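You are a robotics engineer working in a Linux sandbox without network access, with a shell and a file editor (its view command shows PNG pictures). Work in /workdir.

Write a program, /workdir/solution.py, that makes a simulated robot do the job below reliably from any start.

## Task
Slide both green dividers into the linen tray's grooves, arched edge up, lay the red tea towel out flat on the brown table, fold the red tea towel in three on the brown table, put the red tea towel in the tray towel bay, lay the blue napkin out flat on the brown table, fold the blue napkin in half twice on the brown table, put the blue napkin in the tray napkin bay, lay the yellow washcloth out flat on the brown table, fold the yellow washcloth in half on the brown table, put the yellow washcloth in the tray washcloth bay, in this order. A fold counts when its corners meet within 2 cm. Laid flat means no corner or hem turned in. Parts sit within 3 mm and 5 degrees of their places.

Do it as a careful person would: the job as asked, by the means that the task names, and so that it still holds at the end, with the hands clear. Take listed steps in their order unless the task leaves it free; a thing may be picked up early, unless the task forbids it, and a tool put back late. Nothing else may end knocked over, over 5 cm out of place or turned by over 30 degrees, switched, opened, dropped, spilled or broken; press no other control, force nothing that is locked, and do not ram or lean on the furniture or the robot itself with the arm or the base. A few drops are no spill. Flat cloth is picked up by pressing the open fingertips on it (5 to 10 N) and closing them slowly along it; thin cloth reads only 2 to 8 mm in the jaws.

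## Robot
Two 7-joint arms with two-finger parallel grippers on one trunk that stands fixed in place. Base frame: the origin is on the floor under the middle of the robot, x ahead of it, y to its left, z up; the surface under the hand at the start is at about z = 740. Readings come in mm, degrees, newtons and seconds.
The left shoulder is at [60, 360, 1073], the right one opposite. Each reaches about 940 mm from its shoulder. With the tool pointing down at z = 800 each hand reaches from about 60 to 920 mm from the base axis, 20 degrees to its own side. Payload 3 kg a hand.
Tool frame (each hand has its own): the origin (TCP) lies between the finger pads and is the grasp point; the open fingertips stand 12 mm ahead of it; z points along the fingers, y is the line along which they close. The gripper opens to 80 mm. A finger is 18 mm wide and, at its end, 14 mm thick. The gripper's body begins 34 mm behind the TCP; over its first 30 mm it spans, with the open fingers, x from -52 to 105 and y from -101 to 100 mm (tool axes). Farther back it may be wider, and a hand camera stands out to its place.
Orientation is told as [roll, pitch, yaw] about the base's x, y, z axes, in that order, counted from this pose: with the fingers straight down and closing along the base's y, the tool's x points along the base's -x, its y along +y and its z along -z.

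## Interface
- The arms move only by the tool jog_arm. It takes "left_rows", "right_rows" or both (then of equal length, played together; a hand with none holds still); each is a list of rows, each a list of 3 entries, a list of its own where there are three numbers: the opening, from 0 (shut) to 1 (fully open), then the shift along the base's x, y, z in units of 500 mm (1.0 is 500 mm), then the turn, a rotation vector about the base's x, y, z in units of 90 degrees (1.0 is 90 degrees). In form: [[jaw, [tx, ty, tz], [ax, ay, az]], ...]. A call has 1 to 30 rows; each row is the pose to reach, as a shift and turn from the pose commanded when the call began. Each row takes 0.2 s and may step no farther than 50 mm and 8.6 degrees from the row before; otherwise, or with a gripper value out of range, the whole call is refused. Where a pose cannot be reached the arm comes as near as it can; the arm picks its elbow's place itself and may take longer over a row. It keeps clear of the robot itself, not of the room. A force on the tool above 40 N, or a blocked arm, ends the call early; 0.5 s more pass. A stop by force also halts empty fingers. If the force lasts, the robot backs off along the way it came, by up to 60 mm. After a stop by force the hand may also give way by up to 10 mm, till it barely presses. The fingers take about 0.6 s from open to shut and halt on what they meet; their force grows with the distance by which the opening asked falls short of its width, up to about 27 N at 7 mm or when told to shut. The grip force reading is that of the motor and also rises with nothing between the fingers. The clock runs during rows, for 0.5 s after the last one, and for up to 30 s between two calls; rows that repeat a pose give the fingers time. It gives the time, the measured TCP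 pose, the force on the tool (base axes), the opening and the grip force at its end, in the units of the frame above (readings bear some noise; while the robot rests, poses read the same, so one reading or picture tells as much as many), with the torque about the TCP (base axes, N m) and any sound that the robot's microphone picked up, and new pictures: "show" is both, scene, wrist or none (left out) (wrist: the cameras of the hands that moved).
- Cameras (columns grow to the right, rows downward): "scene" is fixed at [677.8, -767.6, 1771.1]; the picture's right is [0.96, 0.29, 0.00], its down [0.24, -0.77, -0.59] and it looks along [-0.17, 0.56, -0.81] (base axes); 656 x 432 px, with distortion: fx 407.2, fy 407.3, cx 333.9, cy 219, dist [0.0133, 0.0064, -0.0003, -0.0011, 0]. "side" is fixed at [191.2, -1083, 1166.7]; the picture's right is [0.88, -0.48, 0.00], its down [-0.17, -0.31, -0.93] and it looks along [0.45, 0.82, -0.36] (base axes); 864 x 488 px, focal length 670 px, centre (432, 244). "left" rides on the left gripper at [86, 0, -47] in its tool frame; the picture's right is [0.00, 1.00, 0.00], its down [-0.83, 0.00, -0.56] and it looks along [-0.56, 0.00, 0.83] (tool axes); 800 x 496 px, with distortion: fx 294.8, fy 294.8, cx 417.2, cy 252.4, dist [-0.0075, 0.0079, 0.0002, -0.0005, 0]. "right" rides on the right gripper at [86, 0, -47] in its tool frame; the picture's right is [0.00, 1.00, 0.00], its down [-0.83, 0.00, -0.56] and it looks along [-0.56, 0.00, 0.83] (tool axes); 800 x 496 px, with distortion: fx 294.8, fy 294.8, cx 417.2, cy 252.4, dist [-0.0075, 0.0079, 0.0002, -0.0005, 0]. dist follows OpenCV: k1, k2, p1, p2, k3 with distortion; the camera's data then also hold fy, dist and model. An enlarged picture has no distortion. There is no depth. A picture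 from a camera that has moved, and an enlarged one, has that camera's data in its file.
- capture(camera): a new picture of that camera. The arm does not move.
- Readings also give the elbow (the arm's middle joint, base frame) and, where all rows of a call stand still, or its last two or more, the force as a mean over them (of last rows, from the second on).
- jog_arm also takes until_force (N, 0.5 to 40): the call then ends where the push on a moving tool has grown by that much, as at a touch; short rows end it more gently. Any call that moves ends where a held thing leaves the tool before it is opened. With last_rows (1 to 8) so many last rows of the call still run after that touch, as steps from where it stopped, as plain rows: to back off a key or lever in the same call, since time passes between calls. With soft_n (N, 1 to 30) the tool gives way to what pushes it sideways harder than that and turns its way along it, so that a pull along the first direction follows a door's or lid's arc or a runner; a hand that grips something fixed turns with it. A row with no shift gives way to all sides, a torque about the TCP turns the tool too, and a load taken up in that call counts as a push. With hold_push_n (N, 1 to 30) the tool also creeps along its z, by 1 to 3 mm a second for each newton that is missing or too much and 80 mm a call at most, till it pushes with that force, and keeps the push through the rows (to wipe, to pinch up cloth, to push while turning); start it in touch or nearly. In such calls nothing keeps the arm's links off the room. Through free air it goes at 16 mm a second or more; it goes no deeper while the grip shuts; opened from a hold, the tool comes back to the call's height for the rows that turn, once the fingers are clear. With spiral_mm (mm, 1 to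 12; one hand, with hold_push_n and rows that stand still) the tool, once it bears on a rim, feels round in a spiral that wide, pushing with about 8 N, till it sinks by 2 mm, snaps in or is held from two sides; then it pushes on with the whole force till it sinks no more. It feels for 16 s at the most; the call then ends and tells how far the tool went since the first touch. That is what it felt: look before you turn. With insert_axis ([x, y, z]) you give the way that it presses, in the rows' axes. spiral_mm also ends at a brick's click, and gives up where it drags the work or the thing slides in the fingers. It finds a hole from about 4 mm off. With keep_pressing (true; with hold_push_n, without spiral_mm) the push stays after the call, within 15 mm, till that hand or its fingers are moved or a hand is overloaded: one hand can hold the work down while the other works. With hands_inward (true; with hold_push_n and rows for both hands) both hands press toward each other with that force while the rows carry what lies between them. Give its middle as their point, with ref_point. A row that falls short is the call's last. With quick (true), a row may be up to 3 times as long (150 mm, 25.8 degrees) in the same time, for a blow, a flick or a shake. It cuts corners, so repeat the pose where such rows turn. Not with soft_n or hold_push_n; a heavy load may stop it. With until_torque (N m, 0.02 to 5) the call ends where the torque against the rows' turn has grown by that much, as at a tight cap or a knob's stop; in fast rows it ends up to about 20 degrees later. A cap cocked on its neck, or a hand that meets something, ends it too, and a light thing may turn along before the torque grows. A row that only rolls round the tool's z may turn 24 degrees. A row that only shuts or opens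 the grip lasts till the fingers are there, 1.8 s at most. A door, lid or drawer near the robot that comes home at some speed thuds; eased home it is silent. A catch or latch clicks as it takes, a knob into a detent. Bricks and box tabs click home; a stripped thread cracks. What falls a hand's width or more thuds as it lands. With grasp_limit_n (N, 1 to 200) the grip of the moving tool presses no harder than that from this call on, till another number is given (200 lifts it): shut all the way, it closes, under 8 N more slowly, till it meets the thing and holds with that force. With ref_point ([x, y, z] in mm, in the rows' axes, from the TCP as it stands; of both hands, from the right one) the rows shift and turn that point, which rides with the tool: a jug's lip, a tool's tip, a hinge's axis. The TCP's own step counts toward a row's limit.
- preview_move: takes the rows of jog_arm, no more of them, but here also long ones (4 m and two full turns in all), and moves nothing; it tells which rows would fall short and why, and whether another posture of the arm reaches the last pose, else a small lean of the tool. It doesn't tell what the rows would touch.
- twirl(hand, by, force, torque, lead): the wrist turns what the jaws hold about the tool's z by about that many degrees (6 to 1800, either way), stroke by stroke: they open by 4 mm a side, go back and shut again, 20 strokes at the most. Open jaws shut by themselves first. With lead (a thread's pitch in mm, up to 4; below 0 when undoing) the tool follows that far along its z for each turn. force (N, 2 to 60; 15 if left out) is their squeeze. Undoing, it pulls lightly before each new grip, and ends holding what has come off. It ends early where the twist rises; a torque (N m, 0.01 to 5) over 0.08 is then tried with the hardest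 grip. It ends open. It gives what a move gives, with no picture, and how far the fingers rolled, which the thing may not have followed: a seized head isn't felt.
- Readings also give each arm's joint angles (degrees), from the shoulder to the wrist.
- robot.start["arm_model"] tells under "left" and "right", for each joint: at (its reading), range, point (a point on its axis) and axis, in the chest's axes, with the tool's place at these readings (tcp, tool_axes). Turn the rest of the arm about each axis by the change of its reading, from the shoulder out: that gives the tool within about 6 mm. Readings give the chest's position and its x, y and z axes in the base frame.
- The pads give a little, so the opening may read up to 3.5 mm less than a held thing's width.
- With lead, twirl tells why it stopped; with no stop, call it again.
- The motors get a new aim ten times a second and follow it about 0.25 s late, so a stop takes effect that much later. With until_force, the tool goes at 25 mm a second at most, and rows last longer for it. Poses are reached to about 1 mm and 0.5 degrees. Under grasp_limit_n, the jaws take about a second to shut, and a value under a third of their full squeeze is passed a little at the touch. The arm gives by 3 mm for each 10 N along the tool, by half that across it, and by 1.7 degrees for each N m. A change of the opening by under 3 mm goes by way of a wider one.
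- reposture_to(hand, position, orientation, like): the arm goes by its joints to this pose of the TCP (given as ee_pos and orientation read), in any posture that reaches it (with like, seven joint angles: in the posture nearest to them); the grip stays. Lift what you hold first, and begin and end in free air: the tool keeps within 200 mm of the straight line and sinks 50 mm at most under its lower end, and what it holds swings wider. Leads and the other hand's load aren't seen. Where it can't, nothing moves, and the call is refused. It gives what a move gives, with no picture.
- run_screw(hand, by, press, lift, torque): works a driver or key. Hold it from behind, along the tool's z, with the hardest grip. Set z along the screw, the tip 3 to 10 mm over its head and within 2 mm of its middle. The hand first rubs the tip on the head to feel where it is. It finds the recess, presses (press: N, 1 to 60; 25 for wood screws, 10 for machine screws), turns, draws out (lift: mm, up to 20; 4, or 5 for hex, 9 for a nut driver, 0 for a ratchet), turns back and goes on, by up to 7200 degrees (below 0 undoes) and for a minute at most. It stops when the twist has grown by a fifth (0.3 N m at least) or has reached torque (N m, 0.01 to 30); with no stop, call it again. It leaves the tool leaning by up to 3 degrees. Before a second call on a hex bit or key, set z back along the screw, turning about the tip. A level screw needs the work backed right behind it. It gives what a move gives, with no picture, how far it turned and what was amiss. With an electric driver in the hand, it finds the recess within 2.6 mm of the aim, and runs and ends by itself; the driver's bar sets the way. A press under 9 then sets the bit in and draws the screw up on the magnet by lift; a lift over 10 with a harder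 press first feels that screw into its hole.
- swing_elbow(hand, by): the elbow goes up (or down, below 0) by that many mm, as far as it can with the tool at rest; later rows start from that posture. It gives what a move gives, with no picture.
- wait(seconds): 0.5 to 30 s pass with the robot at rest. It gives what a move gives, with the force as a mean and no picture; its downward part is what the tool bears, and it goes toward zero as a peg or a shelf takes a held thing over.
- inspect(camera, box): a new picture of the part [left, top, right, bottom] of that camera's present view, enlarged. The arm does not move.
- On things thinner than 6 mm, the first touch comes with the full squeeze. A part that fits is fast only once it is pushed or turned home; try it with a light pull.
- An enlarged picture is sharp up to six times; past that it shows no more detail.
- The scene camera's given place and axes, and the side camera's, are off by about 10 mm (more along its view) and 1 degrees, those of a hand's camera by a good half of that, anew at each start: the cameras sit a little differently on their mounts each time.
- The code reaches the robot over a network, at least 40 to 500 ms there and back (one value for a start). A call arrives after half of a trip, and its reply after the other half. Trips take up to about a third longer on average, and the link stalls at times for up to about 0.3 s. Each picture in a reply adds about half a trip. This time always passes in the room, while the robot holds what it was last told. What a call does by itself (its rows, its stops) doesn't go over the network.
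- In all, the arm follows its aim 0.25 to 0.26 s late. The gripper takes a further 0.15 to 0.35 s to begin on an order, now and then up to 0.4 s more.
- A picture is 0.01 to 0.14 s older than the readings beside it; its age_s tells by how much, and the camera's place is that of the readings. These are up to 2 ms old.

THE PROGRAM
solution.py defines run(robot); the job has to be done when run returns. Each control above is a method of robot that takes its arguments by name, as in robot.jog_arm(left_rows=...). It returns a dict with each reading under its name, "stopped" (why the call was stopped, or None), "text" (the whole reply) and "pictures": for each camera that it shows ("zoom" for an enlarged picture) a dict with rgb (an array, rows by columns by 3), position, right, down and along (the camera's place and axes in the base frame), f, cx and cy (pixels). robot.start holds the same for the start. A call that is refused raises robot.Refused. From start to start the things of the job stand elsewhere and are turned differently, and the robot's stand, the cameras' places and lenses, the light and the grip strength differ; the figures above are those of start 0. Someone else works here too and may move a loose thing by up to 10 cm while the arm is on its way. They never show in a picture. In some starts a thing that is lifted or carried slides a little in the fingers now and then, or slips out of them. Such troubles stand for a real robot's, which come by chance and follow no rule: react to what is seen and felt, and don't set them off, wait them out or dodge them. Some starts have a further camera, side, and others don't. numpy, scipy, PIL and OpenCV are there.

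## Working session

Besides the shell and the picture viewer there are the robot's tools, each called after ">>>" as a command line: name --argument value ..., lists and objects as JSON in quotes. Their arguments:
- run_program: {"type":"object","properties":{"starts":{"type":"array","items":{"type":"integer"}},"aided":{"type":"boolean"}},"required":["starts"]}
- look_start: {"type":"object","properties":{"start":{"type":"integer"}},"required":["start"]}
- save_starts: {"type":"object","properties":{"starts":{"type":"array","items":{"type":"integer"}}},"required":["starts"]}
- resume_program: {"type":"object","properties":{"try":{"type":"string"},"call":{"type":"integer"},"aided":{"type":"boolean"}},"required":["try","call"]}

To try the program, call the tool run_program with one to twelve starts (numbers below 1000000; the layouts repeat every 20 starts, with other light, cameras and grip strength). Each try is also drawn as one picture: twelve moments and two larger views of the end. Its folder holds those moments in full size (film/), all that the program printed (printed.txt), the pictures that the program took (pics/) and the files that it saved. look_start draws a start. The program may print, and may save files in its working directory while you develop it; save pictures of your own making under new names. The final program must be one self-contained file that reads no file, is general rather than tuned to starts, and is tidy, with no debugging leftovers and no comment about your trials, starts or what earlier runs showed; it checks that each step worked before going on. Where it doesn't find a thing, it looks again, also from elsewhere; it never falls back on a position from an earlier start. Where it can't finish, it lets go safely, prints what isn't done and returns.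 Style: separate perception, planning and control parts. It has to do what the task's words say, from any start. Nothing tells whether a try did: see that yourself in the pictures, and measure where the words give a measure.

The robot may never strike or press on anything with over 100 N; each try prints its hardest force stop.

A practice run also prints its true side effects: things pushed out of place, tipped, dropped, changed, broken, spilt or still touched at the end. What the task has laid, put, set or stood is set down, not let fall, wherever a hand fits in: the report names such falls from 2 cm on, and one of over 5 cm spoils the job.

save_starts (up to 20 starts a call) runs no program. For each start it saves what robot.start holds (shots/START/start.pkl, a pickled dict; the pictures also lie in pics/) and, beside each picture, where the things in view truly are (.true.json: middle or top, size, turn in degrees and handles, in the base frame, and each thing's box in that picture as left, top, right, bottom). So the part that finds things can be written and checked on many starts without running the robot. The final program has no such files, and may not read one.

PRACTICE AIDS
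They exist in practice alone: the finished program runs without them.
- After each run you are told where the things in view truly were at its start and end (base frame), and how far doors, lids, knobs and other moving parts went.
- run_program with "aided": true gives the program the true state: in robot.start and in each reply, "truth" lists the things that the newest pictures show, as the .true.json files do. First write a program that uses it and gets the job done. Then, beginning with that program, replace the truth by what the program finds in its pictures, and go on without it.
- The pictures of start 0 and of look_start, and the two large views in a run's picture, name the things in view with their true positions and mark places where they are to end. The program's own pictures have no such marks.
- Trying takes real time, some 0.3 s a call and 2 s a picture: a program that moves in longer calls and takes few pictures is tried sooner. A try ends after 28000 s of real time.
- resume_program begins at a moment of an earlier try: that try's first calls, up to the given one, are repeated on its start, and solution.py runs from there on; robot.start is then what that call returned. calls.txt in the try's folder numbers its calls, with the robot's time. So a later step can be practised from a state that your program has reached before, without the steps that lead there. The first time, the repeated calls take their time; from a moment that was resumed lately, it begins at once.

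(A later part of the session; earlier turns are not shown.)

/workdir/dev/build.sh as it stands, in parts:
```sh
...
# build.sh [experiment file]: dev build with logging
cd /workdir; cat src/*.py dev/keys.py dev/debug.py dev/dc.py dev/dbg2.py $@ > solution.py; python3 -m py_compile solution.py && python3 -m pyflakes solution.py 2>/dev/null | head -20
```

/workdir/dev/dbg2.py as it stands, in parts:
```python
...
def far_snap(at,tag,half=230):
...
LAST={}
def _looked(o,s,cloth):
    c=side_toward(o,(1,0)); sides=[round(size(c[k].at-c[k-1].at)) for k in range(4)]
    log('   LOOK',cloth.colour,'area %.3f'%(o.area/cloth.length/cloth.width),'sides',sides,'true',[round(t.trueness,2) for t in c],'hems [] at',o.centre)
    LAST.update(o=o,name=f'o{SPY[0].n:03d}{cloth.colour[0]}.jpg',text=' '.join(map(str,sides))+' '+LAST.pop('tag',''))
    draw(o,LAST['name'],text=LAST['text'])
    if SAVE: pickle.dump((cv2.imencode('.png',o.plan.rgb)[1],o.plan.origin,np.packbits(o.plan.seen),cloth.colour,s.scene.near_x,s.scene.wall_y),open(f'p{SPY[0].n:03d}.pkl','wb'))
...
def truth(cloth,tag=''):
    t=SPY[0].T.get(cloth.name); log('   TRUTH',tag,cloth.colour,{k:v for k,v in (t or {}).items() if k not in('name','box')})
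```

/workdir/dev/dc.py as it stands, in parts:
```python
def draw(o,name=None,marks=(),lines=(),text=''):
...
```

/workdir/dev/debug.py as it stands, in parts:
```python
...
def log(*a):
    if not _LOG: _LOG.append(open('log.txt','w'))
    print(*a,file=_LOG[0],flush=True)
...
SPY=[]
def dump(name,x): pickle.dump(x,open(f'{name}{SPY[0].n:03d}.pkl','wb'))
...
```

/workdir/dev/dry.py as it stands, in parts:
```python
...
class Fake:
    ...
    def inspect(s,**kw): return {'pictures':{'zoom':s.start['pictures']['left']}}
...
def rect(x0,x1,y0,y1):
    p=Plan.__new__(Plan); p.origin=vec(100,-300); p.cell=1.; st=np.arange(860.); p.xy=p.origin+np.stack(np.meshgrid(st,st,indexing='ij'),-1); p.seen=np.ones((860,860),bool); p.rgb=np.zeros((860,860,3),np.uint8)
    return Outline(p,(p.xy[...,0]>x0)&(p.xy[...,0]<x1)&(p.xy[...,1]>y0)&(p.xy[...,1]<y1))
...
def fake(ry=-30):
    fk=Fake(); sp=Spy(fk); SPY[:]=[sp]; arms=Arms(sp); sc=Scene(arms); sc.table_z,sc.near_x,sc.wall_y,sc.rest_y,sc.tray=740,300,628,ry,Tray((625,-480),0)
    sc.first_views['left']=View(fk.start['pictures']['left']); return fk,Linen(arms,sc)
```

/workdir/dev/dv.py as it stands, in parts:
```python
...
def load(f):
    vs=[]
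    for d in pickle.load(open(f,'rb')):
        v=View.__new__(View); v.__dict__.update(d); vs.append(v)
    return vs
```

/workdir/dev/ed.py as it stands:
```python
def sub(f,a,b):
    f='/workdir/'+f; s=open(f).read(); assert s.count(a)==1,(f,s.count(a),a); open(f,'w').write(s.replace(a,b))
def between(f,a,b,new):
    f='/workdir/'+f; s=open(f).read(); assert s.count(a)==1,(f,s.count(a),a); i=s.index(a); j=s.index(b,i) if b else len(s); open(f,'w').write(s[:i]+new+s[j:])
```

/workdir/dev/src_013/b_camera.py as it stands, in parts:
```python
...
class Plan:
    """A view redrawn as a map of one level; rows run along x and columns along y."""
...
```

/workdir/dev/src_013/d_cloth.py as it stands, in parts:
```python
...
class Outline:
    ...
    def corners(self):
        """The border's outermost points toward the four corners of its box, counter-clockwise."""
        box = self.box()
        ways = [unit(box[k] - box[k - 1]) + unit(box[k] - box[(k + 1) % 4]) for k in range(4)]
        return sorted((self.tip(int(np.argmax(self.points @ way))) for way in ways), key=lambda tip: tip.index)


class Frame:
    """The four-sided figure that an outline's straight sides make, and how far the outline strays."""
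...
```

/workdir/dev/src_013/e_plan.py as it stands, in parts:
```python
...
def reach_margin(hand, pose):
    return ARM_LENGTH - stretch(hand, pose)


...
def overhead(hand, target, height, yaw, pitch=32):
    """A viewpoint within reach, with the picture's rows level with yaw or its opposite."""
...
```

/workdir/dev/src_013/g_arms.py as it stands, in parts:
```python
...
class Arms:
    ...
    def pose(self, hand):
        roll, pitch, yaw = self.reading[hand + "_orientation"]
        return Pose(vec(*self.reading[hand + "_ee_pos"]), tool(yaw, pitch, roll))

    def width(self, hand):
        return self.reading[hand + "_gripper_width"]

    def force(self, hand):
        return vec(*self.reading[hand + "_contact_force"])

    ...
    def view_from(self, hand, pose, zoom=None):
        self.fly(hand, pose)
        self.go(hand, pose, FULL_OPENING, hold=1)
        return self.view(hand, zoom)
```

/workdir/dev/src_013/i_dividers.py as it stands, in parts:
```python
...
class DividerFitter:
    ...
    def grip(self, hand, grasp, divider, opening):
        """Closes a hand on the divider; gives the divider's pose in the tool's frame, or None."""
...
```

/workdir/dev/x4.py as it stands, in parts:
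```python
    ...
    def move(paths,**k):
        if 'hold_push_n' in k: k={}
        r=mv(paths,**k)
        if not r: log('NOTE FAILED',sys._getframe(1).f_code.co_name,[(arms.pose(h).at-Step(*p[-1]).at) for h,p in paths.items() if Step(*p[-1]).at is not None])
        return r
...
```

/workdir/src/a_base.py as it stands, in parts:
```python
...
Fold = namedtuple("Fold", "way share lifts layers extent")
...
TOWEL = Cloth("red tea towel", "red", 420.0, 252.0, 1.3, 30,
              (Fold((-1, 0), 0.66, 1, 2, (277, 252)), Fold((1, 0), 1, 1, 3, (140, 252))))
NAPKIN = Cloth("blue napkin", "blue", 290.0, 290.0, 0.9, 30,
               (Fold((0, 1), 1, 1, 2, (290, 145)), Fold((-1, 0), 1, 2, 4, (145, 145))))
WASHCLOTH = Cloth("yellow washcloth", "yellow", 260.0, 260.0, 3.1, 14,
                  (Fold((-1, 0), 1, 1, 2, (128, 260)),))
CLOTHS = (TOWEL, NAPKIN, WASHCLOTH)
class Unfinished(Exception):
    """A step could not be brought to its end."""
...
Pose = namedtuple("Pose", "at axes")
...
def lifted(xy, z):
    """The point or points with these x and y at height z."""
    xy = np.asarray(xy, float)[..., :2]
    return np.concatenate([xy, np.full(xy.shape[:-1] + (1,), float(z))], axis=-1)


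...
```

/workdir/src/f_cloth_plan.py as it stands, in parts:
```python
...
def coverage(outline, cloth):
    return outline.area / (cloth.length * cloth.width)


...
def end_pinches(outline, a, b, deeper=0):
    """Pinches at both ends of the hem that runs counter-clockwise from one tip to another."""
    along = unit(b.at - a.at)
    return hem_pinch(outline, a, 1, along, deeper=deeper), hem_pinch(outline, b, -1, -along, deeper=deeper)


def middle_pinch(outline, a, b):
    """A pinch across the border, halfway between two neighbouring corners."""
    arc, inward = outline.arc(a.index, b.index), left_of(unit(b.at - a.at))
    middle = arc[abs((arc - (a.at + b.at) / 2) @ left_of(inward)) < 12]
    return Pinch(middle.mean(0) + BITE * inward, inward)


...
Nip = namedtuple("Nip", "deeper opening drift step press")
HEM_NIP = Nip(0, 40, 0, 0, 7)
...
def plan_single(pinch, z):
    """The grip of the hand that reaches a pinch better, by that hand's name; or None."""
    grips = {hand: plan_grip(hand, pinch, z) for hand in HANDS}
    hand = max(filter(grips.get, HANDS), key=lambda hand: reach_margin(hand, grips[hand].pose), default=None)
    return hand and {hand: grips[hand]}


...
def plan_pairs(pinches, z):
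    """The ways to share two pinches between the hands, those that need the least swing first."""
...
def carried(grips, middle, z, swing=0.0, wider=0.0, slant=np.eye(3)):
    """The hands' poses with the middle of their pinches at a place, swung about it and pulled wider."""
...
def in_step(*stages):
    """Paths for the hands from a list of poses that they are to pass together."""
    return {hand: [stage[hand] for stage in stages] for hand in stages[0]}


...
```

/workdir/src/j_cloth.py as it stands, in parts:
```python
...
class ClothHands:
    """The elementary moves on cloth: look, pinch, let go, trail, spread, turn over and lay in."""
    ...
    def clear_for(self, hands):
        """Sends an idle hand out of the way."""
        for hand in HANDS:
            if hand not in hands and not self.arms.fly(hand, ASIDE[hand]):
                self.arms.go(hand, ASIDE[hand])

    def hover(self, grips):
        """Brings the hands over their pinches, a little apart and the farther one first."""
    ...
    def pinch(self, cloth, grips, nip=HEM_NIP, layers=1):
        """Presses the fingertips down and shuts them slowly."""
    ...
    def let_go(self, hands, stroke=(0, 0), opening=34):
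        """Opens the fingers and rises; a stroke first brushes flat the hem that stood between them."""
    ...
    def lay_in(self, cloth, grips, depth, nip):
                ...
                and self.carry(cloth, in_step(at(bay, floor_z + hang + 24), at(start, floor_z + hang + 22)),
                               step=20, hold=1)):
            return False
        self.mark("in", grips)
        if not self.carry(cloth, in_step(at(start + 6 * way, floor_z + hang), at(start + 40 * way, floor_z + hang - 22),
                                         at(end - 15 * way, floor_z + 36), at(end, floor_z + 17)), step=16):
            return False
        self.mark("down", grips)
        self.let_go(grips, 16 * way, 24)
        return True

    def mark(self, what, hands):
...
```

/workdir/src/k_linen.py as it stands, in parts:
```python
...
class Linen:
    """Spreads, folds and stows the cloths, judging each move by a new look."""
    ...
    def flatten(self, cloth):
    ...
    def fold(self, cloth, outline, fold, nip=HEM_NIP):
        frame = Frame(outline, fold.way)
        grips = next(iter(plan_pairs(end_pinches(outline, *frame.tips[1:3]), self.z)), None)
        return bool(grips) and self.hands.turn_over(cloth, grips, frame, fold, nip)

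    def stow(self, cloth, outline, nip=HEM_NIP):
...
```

```bash
cd /workdir; for s in 0 1 2 3 4 5; do echo "-- $s"; grep -h "NOTE\|STOP\|REFUSED\|Error" runs/014_start$s/log.txt | cut -c1-260; done
```

```text
-- 0
NOTE 0 True 26
NOTE 1 True 25
[28] pinch<turn_over t=83.7 STOP in row 1 (left hand): the arm was blocked; the commanded pose is now the measured one l:[410.2,150.8,953.6][0.0,-11.9,-90.2] F[ 0.5 -0.4  0.2] w39.7 J[94,-39,-72,154,-41,42,-34] E[150,536,1335] r:[411.2,-45.4,953.0][-0.2,-12.2,
NOTE FAILED pinch [array([ 19.2,  44.3, 119.3]), array([ 20.2, -44.8, 118.7])]
[31] let_go<pinch t=87.8 STOP in row 2 (left hand): the arm was blocked (forearm on something outside); the commanded pose l:[411.1,151.2,979.5][0.1,-11.5,-90.5] F[-0.8 -1.6 -0.1] w33.6 J[91,-42,-67,153,-39,47,-34] E[140,542,1331] r:[409.9,-44.5,980.4][-0.3,-1
NOTE FAILED let_go [array([  0.8,   0.3, -99.2]), array([ -1.4,   0.8, -97.6])]
NOTE 2 False 13
NOTE 3 True 32
-- 1
   REFUSED reposture_to it found no way there; nothing moved
NOTE nofly right [347.7 322.  952.3]
NOTE 0 True 32
NOTE 1 True 23
[30] pinch<turn_over t=88.5 STOP in row 1 (left hand): the arm was blocked (forearm on something outside); the commanded pose l:[409.6,223.4,952.2][0.0,-11.8,-89.9] F[ 0.  -0.6 -0.1] w39.8 J[72,-36,-61,160,-31,40,-50] E[83,528,1352] r:[410.9,25.5,953.9][-0.2,-
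NOTE FAILED pinch [array([ 18.6,  45.9, 117.9]), array([ 19.9, -44.9, 119.6])]
[32] let_go<pinch t=90.9 STOP in row 3 (left hand): the arm was blocked (forearm on something outside); the commanded pose l:[408.9,223.2,966.5][0.0,-11.9,-89.9] F[-0.7  1.1  1.1] w33.9 J[70,-38,-58,159,-30,43,-50] E[72,535,1346] r:[411.3,25.7,968.7][-0.2,-12.
NOTE FAILED let_go [array([ -0.7,  -0.4, -10.6]), array([  0.4,   0. , -10.2])]
[33] let_go<pinch t=92.6 STOP in row 2 (left hand): the arm was blocked (forearm on something outside); the commanded pose l:[409.1,223.3,972.8][0.1,-11.6,-90.2] F[-0.3  0.1  0.1] w33.9 J[68,-37,-55,159,-27,43,-52] E[62,524,1354] r:[410.0,26.4,975.3][-0.2,-12.
NOTE FAILED let_go [array([  -0.5,   -0.3, -104.3]), array([  -0.9,    0.7, -103.6])]
NOTE 2 False 13
NOTE 3 True 33
-- 2
NOTE 0 True 26
NOTE 1 True 23
NOTE 2 True 25
NOTE 3 True 27
-- 3
NOTE 0 True 28
NOTE 1 True 23
NOTE 2 True 27
NOTE 3 True 26
-- 4
NOTE 0 True 24
NOTE 1 True 25
NOTE 2 True 36
   REFUSED reposture_to it found no way there; nothing moved
NOTE nofly right [ 400. -380. 1050.]
NOTE FAILED go [array([ -4.5, -67.4, -25.3])]
NOTE 3 True 35
-- 5
NOTE 0 True 23
NOTE 1 True 24
NOTE 2 True 34
   REFUSED reposture_to it found no way there; nothing moved
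NOTE nofly right [ 400. -380. 1050.]
NOTE FAILED go [array([ -2.8, -67. , -22.3])]
NOTE 3 True 32
```

```bash
cd /workdir; ls runs | tail -3; sed -n '1,200p' runs/014_start0/log.txt | sed 's/F\[[^]]*\]//g' | cut -c1-330 | sed -n '10,34p'; python3 - <<'E'
import pickle
s=pickle.load(open('/workdir/shots/0/start.pkl','rb'))
print(s['arm_model']['left']['range'])
E
```

```text
014_start3
014_start4
014_start5
[9] let_go<turn_over t=29.5  l:[663.3,19.2,836.1][-14.1,0.4,-179.9]  w23.9 J[33,46,-1,84,-14,58,-140] E[300,206,1233] r:[389.3,16.5,836.0][13.9,-0.2,-0.1]  w24.1 J[36,16,14,143,25,12,24] E[180,-247,1354]
[10] let_go<turn_over t=31.5  l:[663.2,-24.9,860.4][-14.1,0.4,-179.9]  w23.9 J[35,49,0,75,-13,65,-138] E[295,194,1219] r:[389.2,-27.7,861.3][13.9,-0.2,-0.1]  w24.1 J[30,8,16,149,29,15,19] E[159,-280,1375]
[11] let_go<turn_over t=32.7  l:[662.7,-27.7,959.6][-13.9,0.0,179.9]  w23.9 J[36,42,0,72,-12,75,-141] E[282,202,1254] r:[388.8,-26.1,962.2][13.9,-0.3,-0.2]  w24.1 J[30,-8,15,148,22,32,26] E[82,-323,1397]
NOTE 0 True 26
[12] fly<clear_for t=35.6 hand posi orie like  l:[662.8,-27.6,959.7][-13.9,0.1,180.0]  w23.9 J[36,42,0,72,-12,75,-140] E[280,199,1249] r:[399.9,-380.4,1050.3][-0.1,0.0,59.9]  w24.1 J[-2,-37,-1,156,-1,60,-63] E[-64,-356,1373]
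[13] fly<view_of t=40.3 hand posi orie like  l:[581.1,130.3,1232.1][-0.2,23.9,-0.1]  w23.9 J[22,21,-3,64,10,117,22] E[238,291,1340] r:[400.2,-380.2,1050.2][-0.1,0.0,59.9]  w24.1 J[-2,-36,-1,156,-1,60,-63] E[-64,-356,1373]
[14] view_of<EXP t=41.8  l:[581.6,129.7,1231.4][0.2,24.0,0.1]  w79.9 J[22,21,-3,64,10,118,22] E[240,291,1336]
[15] fly<<genexpr> t=44.1 hand posi orie like  l:[581.5,130.0,1231.4][0.2,24.0,0.1]  w79.9 J[22,21,-3,64,10,118,22] E[240,291,1336] r:[410.9,-44.9,953.4][0.0,-11.7,89.8]  w24.1 J[38,-5,3,146,17,32,-63] E[99,-325,1394]
[16] fly<<genexpr> t=47.6 hand posi orie like  l:[411.2,166.5,954.0][0.1,-12.1,-90.1]  w79.9 J[25,-16,2,157,20,35,-79] E[47,361,1399] r:[410.9,-45.3,953.5][0.1,-11.8,89.7]  w24.1 J[38,-5,3,146,17,32,-63] E[99,-325,1394]
[17] pinch<turn_over t=50.2  l:[389.6,122.6,834.9][-0.2,-12.0,-90.0]  w40.0 J[-2,8,39,158,28,11,-81] E[168,314,1376] r:[391.7,-1.5,834.6][0.2,-12.3,90.1]  w40.0 J[40,15,9,144,27,14,-68] E[176,-249,1359]
[18] pinch<turn_over t=58.2  l:[409.1,121.5,832.9][0.2,-11.8,-90.1]  w0.3 J[-1,10,35,155,22,11,-78] E[183,312,1373] r:[410.4,-0.9,833.2][-0.2,-12.2,90.2]  w0.0 J[39,17,8,141,25,14,-68] E[186,-246,1354]
   PINCH turn_over True None
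[19] carry<turn_over t=62.2  l:[644.8,126.2,837.5][-14.4,-11.8,-87.1]  w0.3 J[-3,39,24,101,1,52,-72] E[319,340,1268] r:[644.1,-5.5,838.7][14.2,-11.6,87.0]  w0.0 J[28,44,0,88,21,57,-74] E[305,-229,1244]
[20] let_go<turn_over t=63.4  l:[644.7,126.4,837.4][-14.3,-11.8,-87.1]  w24.1 J[-3,39,24,101,1,52,-72] E[320,339,1270] r:[643.9,-5.7,838.4][14.2,-11.6,86.9]  w24.1 J[28,44,0,88,21,57,-74] E[305,-229,1244]
[21] let_go<turn_over t=65.3  l:[689.8,125.6,861.9][-14.3,-11.7,-87.1]  w24.1 J[-2,44,23,88,0,60,-72] E[336,335,1250] r:[687.8,-5.6,863.5][14.2,-11.6,86.9]  w24.1 J[26,49,0,74,19,65,-72] E[325,-234,1219]
[22] let_go<turn_over t=66.5  l:[690.0,125.1,960.5][-14.3,-11.7,-87.1]  w24.1 J[-3,36,25,86,2,70,-70] E[308,336,1286] r:[690.4,-3.9,964.0][14.2,-11.6,86.9]  w24.1 J[27,43,-2,70,19,75,-70] E[307,-236,1249]
NOTE 1 True 25
[23] fly<clear_for t=69.8 hand posi orie like  l:[690.0,124.9,960.6][-14.3,-11.8,-87.1]  w24.1 J[-3,36,25,86,2,70,-70] E[308,336,1286] r:[399.7,-379.9,1050.1][-0.2,-0.1,60.1]  w24.1 J[-2,-37,-1,156,-1,60,-63] E[-65,-356,1373]
[24] fly<view_of t=72.8 hand posi orie like  l:[581.8,130.2,1232.4][-0.2,23.8,0.1]  w24.1 J[18,21,2,64,8,117,23] E[237,296,1337] r:[400.1,-380.0,1049.9][-0.1,0.0,60.1]  w24.1 J[-2,-37,-1,156,-1,60,-63] E[-62,-354,1374]
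[25] view_of<EXP t=74.4  l:[581.3,130.2,1232.0][0.3,24.0,-0.3]  w79.6 J[18,21,2,64,8,118,23] E[242,296,1335]
[26] fly<<genexpr> t=76.5 hand posi orie like  l:[581.3,130.3,1232.1][0.3,24.0,-0.3]  w79.6 J[18,21,2,64,8,118,23] E[242,296,1335] r:[411.0,-45.4,953.2][-0.1,-12.1,90.1]  w24.1 J[40,-5,0,146,17,32,-64] E[100,-325,1391]
[27] fly<<genexpr> t=79.9 hand posi orie like  l:[410.8,151.5,953.5][-0.1,-12.2,-89.7]  w79.6 J[29,-15,0,156,19,34,-76] E[58,361,1400] r:[411.1,-45.9,953.3][-0.1,-12.2,90.0]  w24.1 J[40,-5,0,147,18,32,-64] E[100,-325,1391]
[28] pinch<turn_over t=83.7 STOP in row 1 (left hand): the arm was blocked; the commanded pose is now the measured one l:[410.2,150.8,953.6][0.0,-11.9,-90.2]  w39.7 J[94,-39,-72,154,-41,42,-34] E[150,536,1335] r:[411.2,-45.4,953.0][-0.2,-12.2,90.0]  w40.1 J[40,-5,0,146,18,32,-64] E[99,-326,1395]
NOTE FAILED pinch [array([ 19.2,  44.3, 119.3]), array([ 20.2, -44.8, 118.7])]
[29] let_go<pinch t=84.9  l:[410.3,150.9,953.7][0.0,-11.9,-90.2]  w33.6 J[94,-39,-72,154,-41,42,-34] E[150,536,1335] r:[411.3,-45.3,953.0][-0.2,-12.2,90.0]  w33.9 J[40,-5,0,146,18,32,-64] E[99,-326,1395]
[[-164.0, 164.0], [-99.0, 99.0], [-164.0, 164.0], [6.0, 174.0], [-164.0, 164.0], [-33.0, 179.0], [-209.0, 119.0]]
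```

```bash
cd /workdir; sed 's/F\[[^]]*\]//g' runs/014_start4/log.txt | cut -c1-300 | sed -n '22,46p'
```

```text
[19] carry<turn_over t=60.7  l:[522.9,234.5,837.8][14.0,-0.2,-90.0]  w0.0 J[21,14,-8,149,-18,4,-59] E[207,319,1358] r:[521.5,-2.9,837.5][-13.9,-0.3,89.8]  w0.3 J[45,25,-7,127,-18,18,-34] E[213,-221,1324]
[20] let_go<turn_over t=62.1  l:[522.6,234.1,837.9][14.4,0.0,-90.1]  w24.0 J[22,14,-9,149,-19,4,-57] E[208,312,1359] r:[521.4,-2.9,837.1][-13.8,-0.2,89.8]  w23.8 J[44,25,-7,127,-18,18,-35] E[216,-223,1329]
[21] let_go<turn_over t=64.2  l:[476.9,234.4,862.1][14.4,0.0,-90.1]  w24.0 J[30,4,-16,157,-25,5,-52] E[160,326,1381] r:[477.7,-4.3,862.5][-13.8,-0.3,89.8]  w23.8 J[48,17,-8,134,-20,19,-30] E[182,-239,1352]
[22] let_go<turn_over t=65.9  l:[478.4,234.0,962.3][14.2,0.1,-90.0]  w24.0 J[30,-14,-14,156,-18,25,-59] E[70,374,1397] r:[477.7,-0.3,964.8][-13.8,-0.2,89.8]  w23.8 J[47,5,-5,133,-16,33,-35] E[140,-288,1382]
NOTE 1 True 25
[23] fly<clear_for t=68.4 hand posi orie like  l:[478.8,233.9,962.1][14.3,0.1,-90.1]  w24.0 J[30,-14,-14,156,-18,25,-59] E[70,374,1397] r:[399.9,-380.0,1050.0][0.0,0.0,60.0]  w23.8 J[-2,-36,-1,156,-1,60,-63] E[-65,-354,1376]
[24] fly<view_of t=72.1 hand posi orie like  l:[581.5,129.9,1232.3][-0.1,23.9,0.2]  w24.0 J[22,21,-3,64,10,118,22] E[239,291,1338] r:[399.8,-380.0,1050.0][0.0,0.1,60.0]  w23.8 J[-2,-36,-1,156,-1,60,-63] E[-65,-354,1376]
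[25] view_of<EXP t=73.9  l:[581.6,130.0,1232.1][-0.1,24.0,-0.2]  w80.0 J[22,21,-3,64,10,118,22] E[238,293,1337]
[26] fly<<genexpr> t=77.5 hand posi orie like  l:[526.0,275.1,952.3][-0.1,0.0,-90.2]  w80.0 J[12,-2,-2,141,0,42,-80] E[130,349,1392] r:[399.8,-380.0,1050.0][0.0,0.1,60.0]  w23.8 J[-2,-36,-1,156,-1,60,-63] E[-62,-355,1376]
[27] fly<<genexpr> t=80.0 hand posi orie like  l:[526.0,275.3,952.2][-0.1,0.0,-90.0]  w80.0 J[12,-2,-2,141,0,42,-80] E[130,349,1392] r:[525.5,-42.9,952.1][0.0,0.2,90.1]  w23.8 J[34,11,0,123,0,46,-56] E[176,-282,1366]
[28] pinch<lay_in t=82.1  l:[506.1,230.1,835.0][-0.1,0.0,-90.1]  w39.8 J[15,13,1,144,0,23,-74] E[207,316,1361] r:[507.2,1.6,833.6][-0.1,0.1,90.1]  w40.0 J[37,26,2,122,-2,32,-50] E[226,-231,1322]
[29] pinch<lay_in t=89.7  l:[524.2,230.3,835.1][0.0,0.2,-89.7]  w0.0 J[15,15,1,141,-1,24,-73] E[216,318,1360] r:[524.1,1.7,835.9][0.2,-0.3,90.0]  w0.0 J[35,27,2,119,-1,34,-51] E[236,-231,1314]
   PINCH lay_in True None
[30] carry<lay_in t=92.8  l:[606.8,233.4,1034.7][0.2,-0.3,-89.7]  w0.0 J[12,4,1,119,0,57,-77] E[162,339,1383] r:[606.9,-2.8,1036.0][0.0,0.1,89.7]  w0.0 J[31,20,3,97,-1,63,-56] E[218,-264,1342]
[31] carry<lay_in t=98.2  l:[433.8,-362.2,1033.8][5.8,-10.4,-90.7]  w0.0 J[54,50,16,54,-14,66,-22] E[213,113,1218] r:[432.4,-598.9,1038.1][-0.2,-0.1,89.8]  w0.0 J[3,-19,-35,141,-13,56,-112] E[22,-409,1395]
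[32] carry<lay_in t=100.9  l:[506.5,-363.2,961.3][9.6,-15.3,-91.3]  w0.0 J[51,59,15,50,-15,55,-26] E[240,105,1168] r:[508.2,-597.3,958.8][0.0,-0.2,90.3]  w0.0 J[8,3,-36,134,2,44,-120] E[144,-399,1384]
[33] carry<lay_in t=104.2  l:[398.0,-359.5,848.3][1.2,-1.9,-89.9]  w0.0 J[57,63,14,54,-15,62,-20] E[217,82,1144] r:[398.2,-598.6,847.9][-0.1,-0.2,90.2]  w0.0 J[3,6,-36,154,10,22,-133] E[160,-407,1379]
[34] let_go<lay_in t=105.8  l:[398.3,-359.5,848.4][1.1,-1.9,-89.9]  w23.8 J[57,63,15,54,-15,62,-20] E[217,82,1144] r:[398.2,-598.6,847.8][0.0,-0.2,89.8]  w23.8 J[3,6,-37,154,10,22,-132] E[161,-404,1382]
[35] let_go<lay_in t=107.5  l:[380.8,-362.4,872.8][1.1,-1.9,-90.0]  w23.8 J[58,60,15,57,-15,63,-18] E[210,83,1163] r:[381.3,-597.8,870.8][0.0,-0.2,89.7]  w23.8 J[3,-2,-40,156,-2,25,-125] E[115,-411,1392]
[36] let_go<lay_in t=109.8  l:[382.9,-359.9,973.9][1.1,-1.9,-89.9]  w23.8 J[58,53,16,53,-14,73,-19] E[205,96,1199] r:[382.7,-597.5,972.1][-0.1,-0.1,90.2]  w23.8 J[0,-21,-37,153,-17,45,-114] E[10,-408,1392]
NOTE 2 True 36
   REFUSED reposture_to it found no way there; nothing moved
NOTE nofly right [ 400. -380. 1050.]
[37] clear_for<view_of t=112.7  r:[395.5,-447.4,1024.7][0.5,-0.2,68.5]  w23.8 J[34,-47,-47,155,-36,66,-54] E[-67,-521,1330] right hand out of reach, approached as far as the arm canrow 4 (row 4: the arm would meet the other arm; short by 23.0 mm and 3.0 degrees)
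NOTE FAILED go [array([ -4.5, -67.4, -25.3])]
```

```bash
cd /workdir; for s in 2 3; do sed 's/F\[[^]]*\]//g; s/hand posi orie like//; s/w[0-9.]* J/J/g' runs/014_start$s/log.txt | cut -c1-250 | sed -n '4,24p' | grep -v "view_of\|PINCH"; done; echo; sed 's/F\[[^]]*\]//g; s/hand posi orie like//; s/w[0-9.]* J/J/g' runs/014_start1/log.txt | cut -c1-250 | sed -n '19,25p'
```

```text
[4] fly<<genexpr> t=9.6   l:[581.5,130.0,1231.4][0.0,24.1,-0.1]  J[18,21,2,64,8,117,23] E[240,293,1339] r:[704.1,21.1,952.8][0.3,0.1,-179.9]  J[30,44,2,71,-2,65,-149] E[304,-222,1247]
[5] fly<<genexpr> t=13.5   l:[347.5,20.9,952.2][0.2,0.1,-0.1]  J[47,-7,3,146,0,41,49] E[86,324,1396] r:[704.5,20.9,952.3][0.2,0.1,180.0]  J[30,44,2,71,-2,65,-149] E[304,-222,1247]
[6] pinch<turn_over t=15.3  l:[392.3,0.7,832.3][-0.2,-0.1,0.0]  J[45,16,2,140,-1,24,48] E[174,242,1357] r:[659.9,-0.7,832.3][-0.3,-0.1,179.9]  J[30,43,1,90,-1,46,-149] E[302,-223,1246]
[7] pinch<turn_over t=22.9  l:[392.8,19.5,832.7][-0.3,-0.1,0.0]  J[44,14,2,142,-1,23,46] E[173,250,1359] r:[659.9,19.9,832.0][-0.2,-0.1,180.0]  J[31,45,2,87,-1,48,-147] E[302,-210,1235]
[8] carry<turn_over t=26.8  l:[388.7,253.6,835.9][-13.8,0.2,0.0]  J[36,-1,-15,164,48,17,-25] E[133,334,1388] r:[663.4,254.8,835.7][-11.8,23.0,174.8]  J[48,69,-3,51,-13,38,-121] E[282,-123,1109]
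[9] let_go<turn_over t=28.1  l:[388.7,254.0,835.8][-13.7,0.2,0.0]  J[36,-1,-15,164,47,17,-25] E[133,334,1388] r:[663.4,254.6,835.4][-11.8,23.0,174.8]  J[48,69,-3,51,-13,38,-121] E[282,-123,1109]
[10] let_go<turn_over t=29.9  l:[388.5,300.2,860.1][-13.7,0.2,0.0]  J[31,-9,-23,168,29,21,-18] E[96,372,1398] r:[663.1,299.9,860.3][-28.8,33.1,166.4]  J[54,71,-12,52,-13,17,-110] E[266,-108,1098]
[11] let_go<turn_over t=31.8  l:[389.6,297.4,961.8][-14.2,0.0,0.0]  J[19,-30,-15,166,10,42,-2] E[-15,409,1387] r:[663.1,298.3,961.1][-22.9,29.7,170.0]  J[51,61,-6,52,-12,33,-118] E[264,-118,1154]
NOTE 0 True 26
[12] fly<clear_for t=36.4   l:[389.6,297.4,961.7][-14.2,0.0,0.1]  J[19,-30,-15,166,10,42,-2] E[-15,409,1387] r:[400.1,-380.0,1049.8][0.1,-0.1,60.1]  J[-2,-36,-2,156,-1,60,-63] E[-61,-359,1375]
[15] fly<<genexpr> t=44.8   l:[581.7,130.9,1231.9][0.2,23.8,0.2]  J[22,21,-2,64,9,117,23] E[237,292,1340] r:[411.6,105.3,953.6][0.1,-11.8,89.9]  J[50,11,2,126,12,35,-48] E[148,-250,1367]
[16] fly<<genexpr> t=48.5   l:[411.1,316.7,953.2][-0.1,-12.1,-89.8]  J[5,-23,-2,162,18,41,-100] E[12,368,1393] r:[411.7,104.8,953.8][0.2,-11.9,89.8]  J[50,11,2,126,12,34,-48] E[148,-250,1367]
[17] pinch<turn_over t=50.3  l:[390.8,272.7,834.3][0.3,-11.8,-90.4]  J[19,-1,-1,165,43,16,-114] E[135,336,1393] r:[390.9,147.3,834.7][0.1,-12.3,89.9]  J[53,28,4,122,15,21,-47] E[187,-182,1314]
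[18] pinch<turn_over t=57.3  l:[409.6,270.6,834.2][-0.3,-12.0,-89.7]  J[18,1,-1,162,41,18,-112] E[148,335,1385] r:[409.4,150.0,833.5][-0.1,-11.9,90.0]  J[53,29,3,119,14,22,-48] E[195,-178,1310]
[19] carry<turn_over t=61.2  l:[642.4,274.2,836.5][-14.4,-11.7,-87.1]  J[9,32,-4,107,19,55,-96] E[298,328,1296] r:[644.4,145.3,838.0][14.1,-11.6,87.1]  J[35,62,3,55,17,67,-59] E[320,-173,1150]
[20] let_go<turn_over t=62.4  l:[642.3,274.2,836.6][-14.3,-11.7,-87.1]  J[9,32,-4,108,19,55,-96] E[298,328,1296] r:[644.2,145.2,837.7][14.1,-11.6,87.1]  J[35,62,3,56,17,67,-59] E[320,-173,1150]
[21] let_go<turn_over t=64.3  l:[687.5,275.8,863.0][-14.3,-11.7,-87.0]  J[8,36,-4,96,18,62,-94] E[313,333,1280] r:[689.6,145.7,863.1][6.3,-18.2,89.4]  J[33,62,4,54,17,60,-64] E[322,-182,1149]
[4] fly<<genexpr> t=10.5   l:[581.4,130.0,1232.5][0.2,24.2,0.0]  J[18,22,2,63,8,118,23] E[242,293,1335] r:[704.2,92.4,952.7][-1.2,1.6,179.9]  J[33,53,3,56,-2,70,-144] E[309,-192,1200]
[5] fly<<genexpr> t=14.0   l:[347.6,91.9,952.0][0.0,0.3,-0.1]  J[44,-16,-1,155,0,40,43] E[59,366,1399] r:[704.3,91.9,952.8][-1.3,1.6,179.8]  J[33,53,3,56,-2,70,-144] E[309,-192,1200]
[6] pinch<turn_over t=15.8  l:[392.2,73.1,831.2][0.1,-0.1,-0.1]  J[42,10,-1,149,0,21,40] E[166,269,1367] r:[659.8,70.8,831.8][0.1,0.2,179.9]  J[34,51,2,77,-2,52,-143] E[307,-188,1212]
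[7] pinch<turn_over t=23.2  l:[392.7,90.5,833.3][-0.1,-0.2,0.3]  J[41,9,-2,151,1,20,39] E[160,279,1374] r:[659.5,90.6,832.5][0.1,0.1,179.9]  J[35,53,2,73,-3,54,-142] E[307,-182,1198]
[8] carry<turn_over t=27.1  l:[389.1,323.0,836.5][-13.9,-0.1,0.0]  J[37,-3,-30,166,40,19,-31] E[128,359,1392] r:[655.1,315.2,834.3][-27.5,30.7,168.5]  J[51,79,-6,39,-14,24,-113] E[271,-111,1051]
[9] let_go<turn_over t=28.2  l:[389.0,323.0,836.5][-13.9,-0.1,0.0]  J[37,-3,-30,166,40,19,-31] E[128,359,1392] r:[655.4,315.1,834.7][-28.0,30.3,168.3]  J[51,79,-6,40,-14,23,-113] E[268,-110,1053]
[10] let_go<turn_over t=32.2  l:[387.9,369.0,861.1][-13.8,-0.1,0.0]  J[26,-11,-32,168,20,24,-24] E[87,394,1393] r:[642.8,343.0,861.3][-88.7,39.5,131.0]  J[49,93,7,14,-155,19,19] E[258,-122,974]
[11] let_go<turn_over t=34.3  l:[389.9,367.3,961.0][-13.9,-0.1,0.0]  J[16,-31,-25,165,2,45,-8] E[-22,417,1383] r:[651.2,354.4,960.9][-88.8,39.6,131.0]  J[49,85,0,16,-138,13,9] E[275,-117,1019]
NOTE 0 True 28
[12] fly<clear_for t=39.3   l:[390.0,367.0,961.0][-13.9,-0.1,0.0]  J[16,-31,-25,165,2,44,-8] E[-22,417,1383] r:[400.2,-380.6,1049.9][0.1,0.0,59.7]  J[-2,-36,-1,156,-1,60,-63] E[-61,-356,1376]
[15] fly<<genexpr> t=47.6   l:[581.1,130.1,1231.8][0.2,24.4,0.1]  J[20,22,0,63,9,118,23] E[240,294,1335] r:[410.9,175.7,953.3][0.2,-11.8,89.8]  J[54,19,2,114,10,38,-42] E[163,-211,1344]
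[16] fly<<genexpr> t=51.5   l:[410.8,387.7,953.3][0.1,-12.0,-90.0]  J[-6,-22,-2,161,16,44,-110] E[16,358,1396] r:[410.8,175.7,953.3][0.2,-11.9,89.7]  J[54,19,2,114,10,38,-42] E[163,-211,1344]
[17] pinch<turn_over t=53.3  l:[389.6,343.1,832.5][0.1,-12.0,-90.0]  J[6,-2,-2,166,40,19,-123] E[134,354,1392] r:[391.6,220.5,833.9][-0.2,-12.1,90.4]  J[56,36,4,108,9,26,-39] E[196,-152,1283]
[18] pinch<turn_over t=60.5  l:[410.4,342.2,835.3][-0.1,-11.9,-90.0]  J[6,0,-2,163,36,20,-121] E[142,355,1388] r:[408.8,219.6,835.6][-0.2,-12.1,89.7]  J[55,36,4,106,8,27,-39] E[203,-151,1280]
[19] carry<turn_over t=64.3  l:[644.7,346.6,837.2][-14.3,-11.5,-87.1]  J[-1,32,-1,107,14,56,-100] E[296,365,1296] r:[643.6,216.6,837.9][5.7,-20.3,89.9]  J[37,66,8,52,15,55,-59] E[310,-155,1128]
[20] let_go<turn_over t=65.5  l:[644.5,346.8,836.9][-14.3,-11.5,-87.1]  J[-1,32,-1,107,14,56,-100] E[296,365,1296] r:[643.7,216.5,837.4][5.7,-20.3,89.8]  J[37,66,8,52,15,55,-59] E[310,-155,1127]
[21] let_go<turn_over t=67.3  l:[688.6,347.1,862.9][-14.2,-11.5,-87.1]  J[-1,36,0,96,13,63,-98] E[314,366,1277] r:[689.2,216.0,862.1][-4.1,-28.6,93.7]  J[34,66,11,52,17,44,-66] E[323,-167,1128]

[15] fly<view_of t=46.6   l:[581.2,130.3,1232.2][0.1,23.9,-0.1]  J[20,21,0,64,9,118,23] E[238,296,1339] r:[400.0,-380.0,1049.6][0.1,0.0,60.2]  J[-2,-36,-1,156,-1,60,-63] E[-60,-358,1375]
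[16] view_of<EXP t=48.0  l:[581.3,129.2,1232.3][0.1,24.0,0.3]  J[20,21,0,64,9,118,23] E[237,292,1337]
[17] fly<<genexpr> t=50.4   l:[580.8,128.8,1232.1][0.1,24.0,0.3]  J[20,21,0,64,9,117,23] E[239,291,1337] r:[411.0,26.1,953.8][0.0,-12.1,89.8]  J[44,2,3,138,15,32,-56] E[127,-290,1387]
[18] fly<<genexpr> t=53.9   l:[410.5,237.5,953.5][0.2,-12.1,-89.9]  J[18,-21,-2,161,18,37,-88] E[27,370,1400] r:[411.1,25.7,954.0][0.0,-12.1,89.8]  J[44,2,3,138,15,32,-56] E[127,-290,1387]
[19] pinch<turn_over t=56.4  l:[391.1,190.6,833.4][-0.2,-12.0,-90.2]  J[-3,3,33,161,41,14,-100] E[147,325,1388] r:[390.7,69.1,833.9][0.2,-11.9,90.3]  J[48,21,5,134,20,17,-57] E[183,-215,1341]
[20] pinch<turn_over t=63.4  l:[409.4,193.8,834.5][-0.3,-11.9,-90.1]  J[-4,5,31,159,35,15,-98] E[158,324,1380] r:[409.0,70.5,834.8][0.0,-12.0,89.9]  J[47,22,4,132,20,18,-57] E[187,-213,1337]
   PINCH turn_over True None
```

```bash
cd /workdir; cat > /tmp/e.py <<'E'
from ed import *
sub('src/a_base.py','(Fold((0, 1), 1, 1, 2, (290, 145))','(Fold((0, -1), 1, 1, 2, (290, 145))')
sub('src/k_linen.py','''        grips = next(iter(plan_pairs(end_pinches(outline, *frame.tips[1:3]), self.z)), None)
        return bool(grips) and self.hands.turn''','''        landing = frame.corners[[0, 3]].mean(0) - frame.corners[1:3].mean(0)
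        grips = max(plan_pairs(end_pinches(outline, *frame.tips[1:3]), self.z), default=None, key=lambda grips: min(
            reach_margin(hand, Pose(grip.pose.at + lifted(landing, 0), grip.axes)) for hand, grip in grips.items()))
        return bool(grips) and self.hands.turn''')
sub('src/j_cloth.py','''        self.let_go(grips, 16 * way, 24)
''','''        self.let_go(grips, 16 * way, 24)
        self.clear_for(["right"])
''')
between('dev/dbg2.py','def _looked','    draw(o,LAST','''def _looked(o,s,cloth):
    f=Frame(o); sides=[round(x) for x in f.sides]
    log('   LOOK',cloth.colour,'area %.3f'%(o.area/cloth.length/cloth.width),'sides',sides,'cut',f.cut.round(),'bulge',round(f.bulge),'at',o.centre)
    LAST.update(o=o,name=f'o{SPY[0].n:03d}{cloth.colour[0]}.jpg',text=' '.join(map(str,sides))+' c%d '%f.cut.max()+LAST.pop('tag',''))
''')
E
PYTHONPATH=dev python3 /tmp/e.py
cat > dev/x6.py <<'E'
def NIPS(c,layers):
    return dict(A=Nip(28,40,.5,0,5),B=Nip(28,40,.5,0,12),C=Nip(28,40,.5,0,24),G=Nip(55,70,.5,0,9),S=Nip(17,35,0,0,8),D=Nip(0,35,0,0,7),E=Nip(0,35,0,0,20),
                F=Nip(0,35,0,layers*c.thick-0.3,7),H=Nip(16,50,.5,0,9))
def wide(arms,hands,tag):
    for h in hands:
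        p=SPY[0].r.inspect(camera=h,box=[167,168,667,478])['pictures']['zoom']
        cv2.imwrite(f'f{SPY[0].n:03d}_{tag}_{h[0]}.jpg',cv2.resize(p['rgb'][:,:,::-1],(500,310),interpolation=cv2.INTER_AREA))
WAY=dict(n=(-1,0),f=(1,0),l=(0,1),r=(0,-1))
# per start: cloth, steps.  Tw? = trial at a side with a nip, F? = next fold, S? = stow
PLAN={0:[(TOWEL,'F F SD'),(WASHCLOTH,'F SF')],1:[(TOWEL,'F F SF'),(WASHCLOTH,'F SD')],2:[(TOWEL,'F F SB'),(WASHCLOTH,'F SB')],
      3:[(TOWEL,'F F TlA TrC TfD TlG TrS TfB SE')],4:[(TOWEL,'F F TlB TrG TfF TlC TrH TfH SH')],
      5:[(NAPKIN,'F FD SF'),(WASHCLOTH,'F TlB TrG SD')],6:[(NAPKIN,'F FF SD'),(WASHCLOTH,'F SF')],7:[(NAPKIN,'F FS SB'),(WASHCLOTH,'F SH')],8:[(NAPKIN,'F FE SE'),(WASHCLOTH,'F SD')],
      9:[(NAPKIN,'F TfA TlC TfG TrD FD TnD TnB SH')],10:[(NAPKIN,'F TfB TlS TfE TrF FH TnF TnG SD')],11:[(WASHCLOTH,'F TlA TrC TlD SD'),(NAPKIN,'F TfC TlG TfH FF TnH SF')]}
def EXP(robot,key):
    arms,scene=quick_scene(robot); L=Linen(arms,scene); H=L.hands
    plan=PLAN[key]; L.waiting=[c for c,_ in plan]+[c for c in CLOTHS if c not in dict(plan)]; n={}
    ClothHands.DROP=16.*(key%2)
    def mark(what,hands):
        who=sys._getframe(1).f_code.co_name
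        if who=='lay_in':
            if what!='down': far_snap(np.mean([arms.pose(h).at for h in hands],0)-(0,0,70),what,170)
            if what!='in': wide(arms,list(hands),what)
            log('NOTE',what,[arms.width(h) for h in hands])
        elif what=='laid' and who=='turn_over': wide(arms,list(hands),'turn'); log('NOTE t ',[arms.width(h) for h in hands],[arms.force(h) for h in hands])
    H.mark=mark
    lk=ClothHands.look
    def look(s,c):
        if arms.reading['t']>720: raise Unfinished('time')
        o=lk(s,c); LAST['cov']=coverage(o,c); return o
    ClothHands.look=look
    global is_flat
    fl=is_flat
    def is_flat(o,c):
        if fl(o,c): return True
        f=Frame(o); LAST['near']+=coverage(o,c)>0.88
        return LAST['near']>2 and abs(f.sides-(c.width,c.length)*2).max()<32 and f.cut.max()<22 and f.bulge<18
    def trial(cloth,o,side,name,layers):
        f=Frame(o,WAY[side]); p=middle_pinch(o,*f.tips[1:3]); g=plan_single(p,L.z); nip=NIPS(cloth,layers)[name]
        if not (g and H.hover(g)): return log('NOTE noreach')
        if not H.pinch(cloth,g,nip,layers): return log('NOTE trial',cloth.colour,layers,side,name,'missed')
        (h,),at=g,p.at+p.inward*(nip.deeper-nip.drift*nip.opening); w=arms.width(h)
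        way=lambda *pts:in_step(*(carried(g,at+r*p.inward,L.z+z) for r,z in pts))
        arms.move(way((3,22),(18,45),(35,60)),step=22,hold=1); wide(arms,[h],f'T{layers}{side}{name}'); log('NOTE trial',cloth.colour,layers,side,name,w,arms.width(h))
        arms.move(way((18,25),(0,layers*cloth.thick+5)),step=18); H.let_go(g,-30*p.inward,24)
    for cloth,steps in plan:
        try:
            LAST['near']=0
            o=L.flatten(cloth); log('NOTE FLAT'); folds=list(cloth.folds); layers=1
            for step in steps.split():
                for _ in range(3):
                    LAST['tag']=step
                    if step[0]=='T': trial(cloth,o,step[1],step[2],layers); ok=True
                    elif step[0]=='F': ok=L.fold(cloth,o,folds[0],NIPS(cloth,layers)[step[1]] if step[1:] else HEM_NIP)
                    else:
                        ok=L.stow(cloth,o,NIPS(cloth,layers)[step[1]])
                        if ok: break
                    H.places[cloth]=o.centre; o=H.look(cloth); log('NOTE',LAST['text'])
                    if ok: break
                if step[0]=='F': layers=folds.pop(0).layers
            bay=scene.tray.bay(CLOTHS.index(cloth))
            v=arms.view_from('right',overhead('right',lifted(bay,750),330,180),0.72); truth(cloth,'bay')
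            pickle.dump((v.__dict__,scene.tray.middle,scene.tray.angle),open(f'bay_{cloth.colour}.pkl','wb'))
            cv2.imwrite(f'b{SPY[0].n:03d}{cloth.colour[0]}{step}.jpg',Plan(v,bay,190,755).rgb[:,:,::-1])
        except Unfinished as e:
            log('Unfinished:',e); break
        L.waiting.remove(cloth)
        if arms.reading['t']>600: break
E
dev/build.sh dev/x6.py; cat > /tmp/d3.py <<'E'
exec(open('/workdir/dev/dry.py').read())
src6=open('/workdir/dev/x6.py').read()
look0,flat0=ClothHands.look,is_flat
for key in range(12):
    fk,L=fake(); is_flat=flat0
    quick_scene=lambda r:(L.arms,L.scene)
    state={'k':0}
    def lk(s,c):
        fr=sys._getframe(2)
        lay=fr.f_locals.get('layers',1); st=fr.f_locals.get('step','')
        if st[:1]=='F': lay=fr.f_locals['folds'][0].layers
        R={('red',1):(355,775,10,262),('red',2):(495,775,10,262),('red',3):(495,635,10,262),('blue',1):(380,670,10,300),('blue',2):(380,670,160,300),('blue',4):(528,670,160,300),('yellow',1):(380,640,10,270),('yellow',2):(510,640,10,270)}
        o=rect(*R[c.colour,lay]); _looked(o,s,c); return o
    SAVE=False; ClothHands.look=lk; Linen.make_room=lambda s,c:None
    fk.start['pictures']['zoom']=fk.start['pictures']['left']; Fake.jog_arm0=getattr(Fake,'jog_arm0',Fake.jog_arm)
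    EXP(SPY[0],key); print(key,round(fk.r['t']),fk.worst[:4])
E
python3 /tmp/d3.py; grep -c "noreach" /tmp/log.txt; grep "Unfin" /tmp/log.txt; grep -A1 "turn_over" /tmp/log.txt | grep -m3 -A1 "carry<turn" | cut -c1-200
```

```text
0 128 []
1 128 []
2 127 []
3 180 []
4 182 []
5 163 []
6 126 []
7 125 []
8 126 []
9 181 []
10 180 []
11 254 []
0
[5] carry<turn_over t=15.2  l:[604.8556393158759,253.76603730046233,766.5346374331948][-13.999999999999785,2.445447428599577e-06,-89.99999019184611] F[-0.2  0.3 -0.4] w3 J[7,-4,7,120,0,63,14] E[118,34
NOTE t  [3, 3] [array([-0.2,  0.3, -0.4]), array([ 0.6,  0. , -0.9])]
--
[13] carry<turn_over t=34.8  l:[523.0243606841241,253.3859866431021,767.8346374331948][13.999999999999995,1.6665247781104833e-07,-90.00000066840654] F[-0.2  0.3 -0.4] w3 J[7,-4,7,120,0,63,14] E[118,34
NOTE t  [3, 3] [array([-0.2,  0.3, -0.4]), array([ 0.6,  0. , -0.9])]
--
[40] carry<turn_over t=90.2  l:[625.0,261.76603713634574,763.5][0.0,0.0,-89.99999020502223] F[-0.2  0.3 -0.4] w3 J[7,-4,7,120,0,63,14] E[118,342,1396] r:[625.0,17.766037136345773,763.5][0.0,0.0,90.000
NOTE t  [3, 3] [array([-0.2,  0.3, -0.4]), array([ 0.6,  0. , -0.9])]
```

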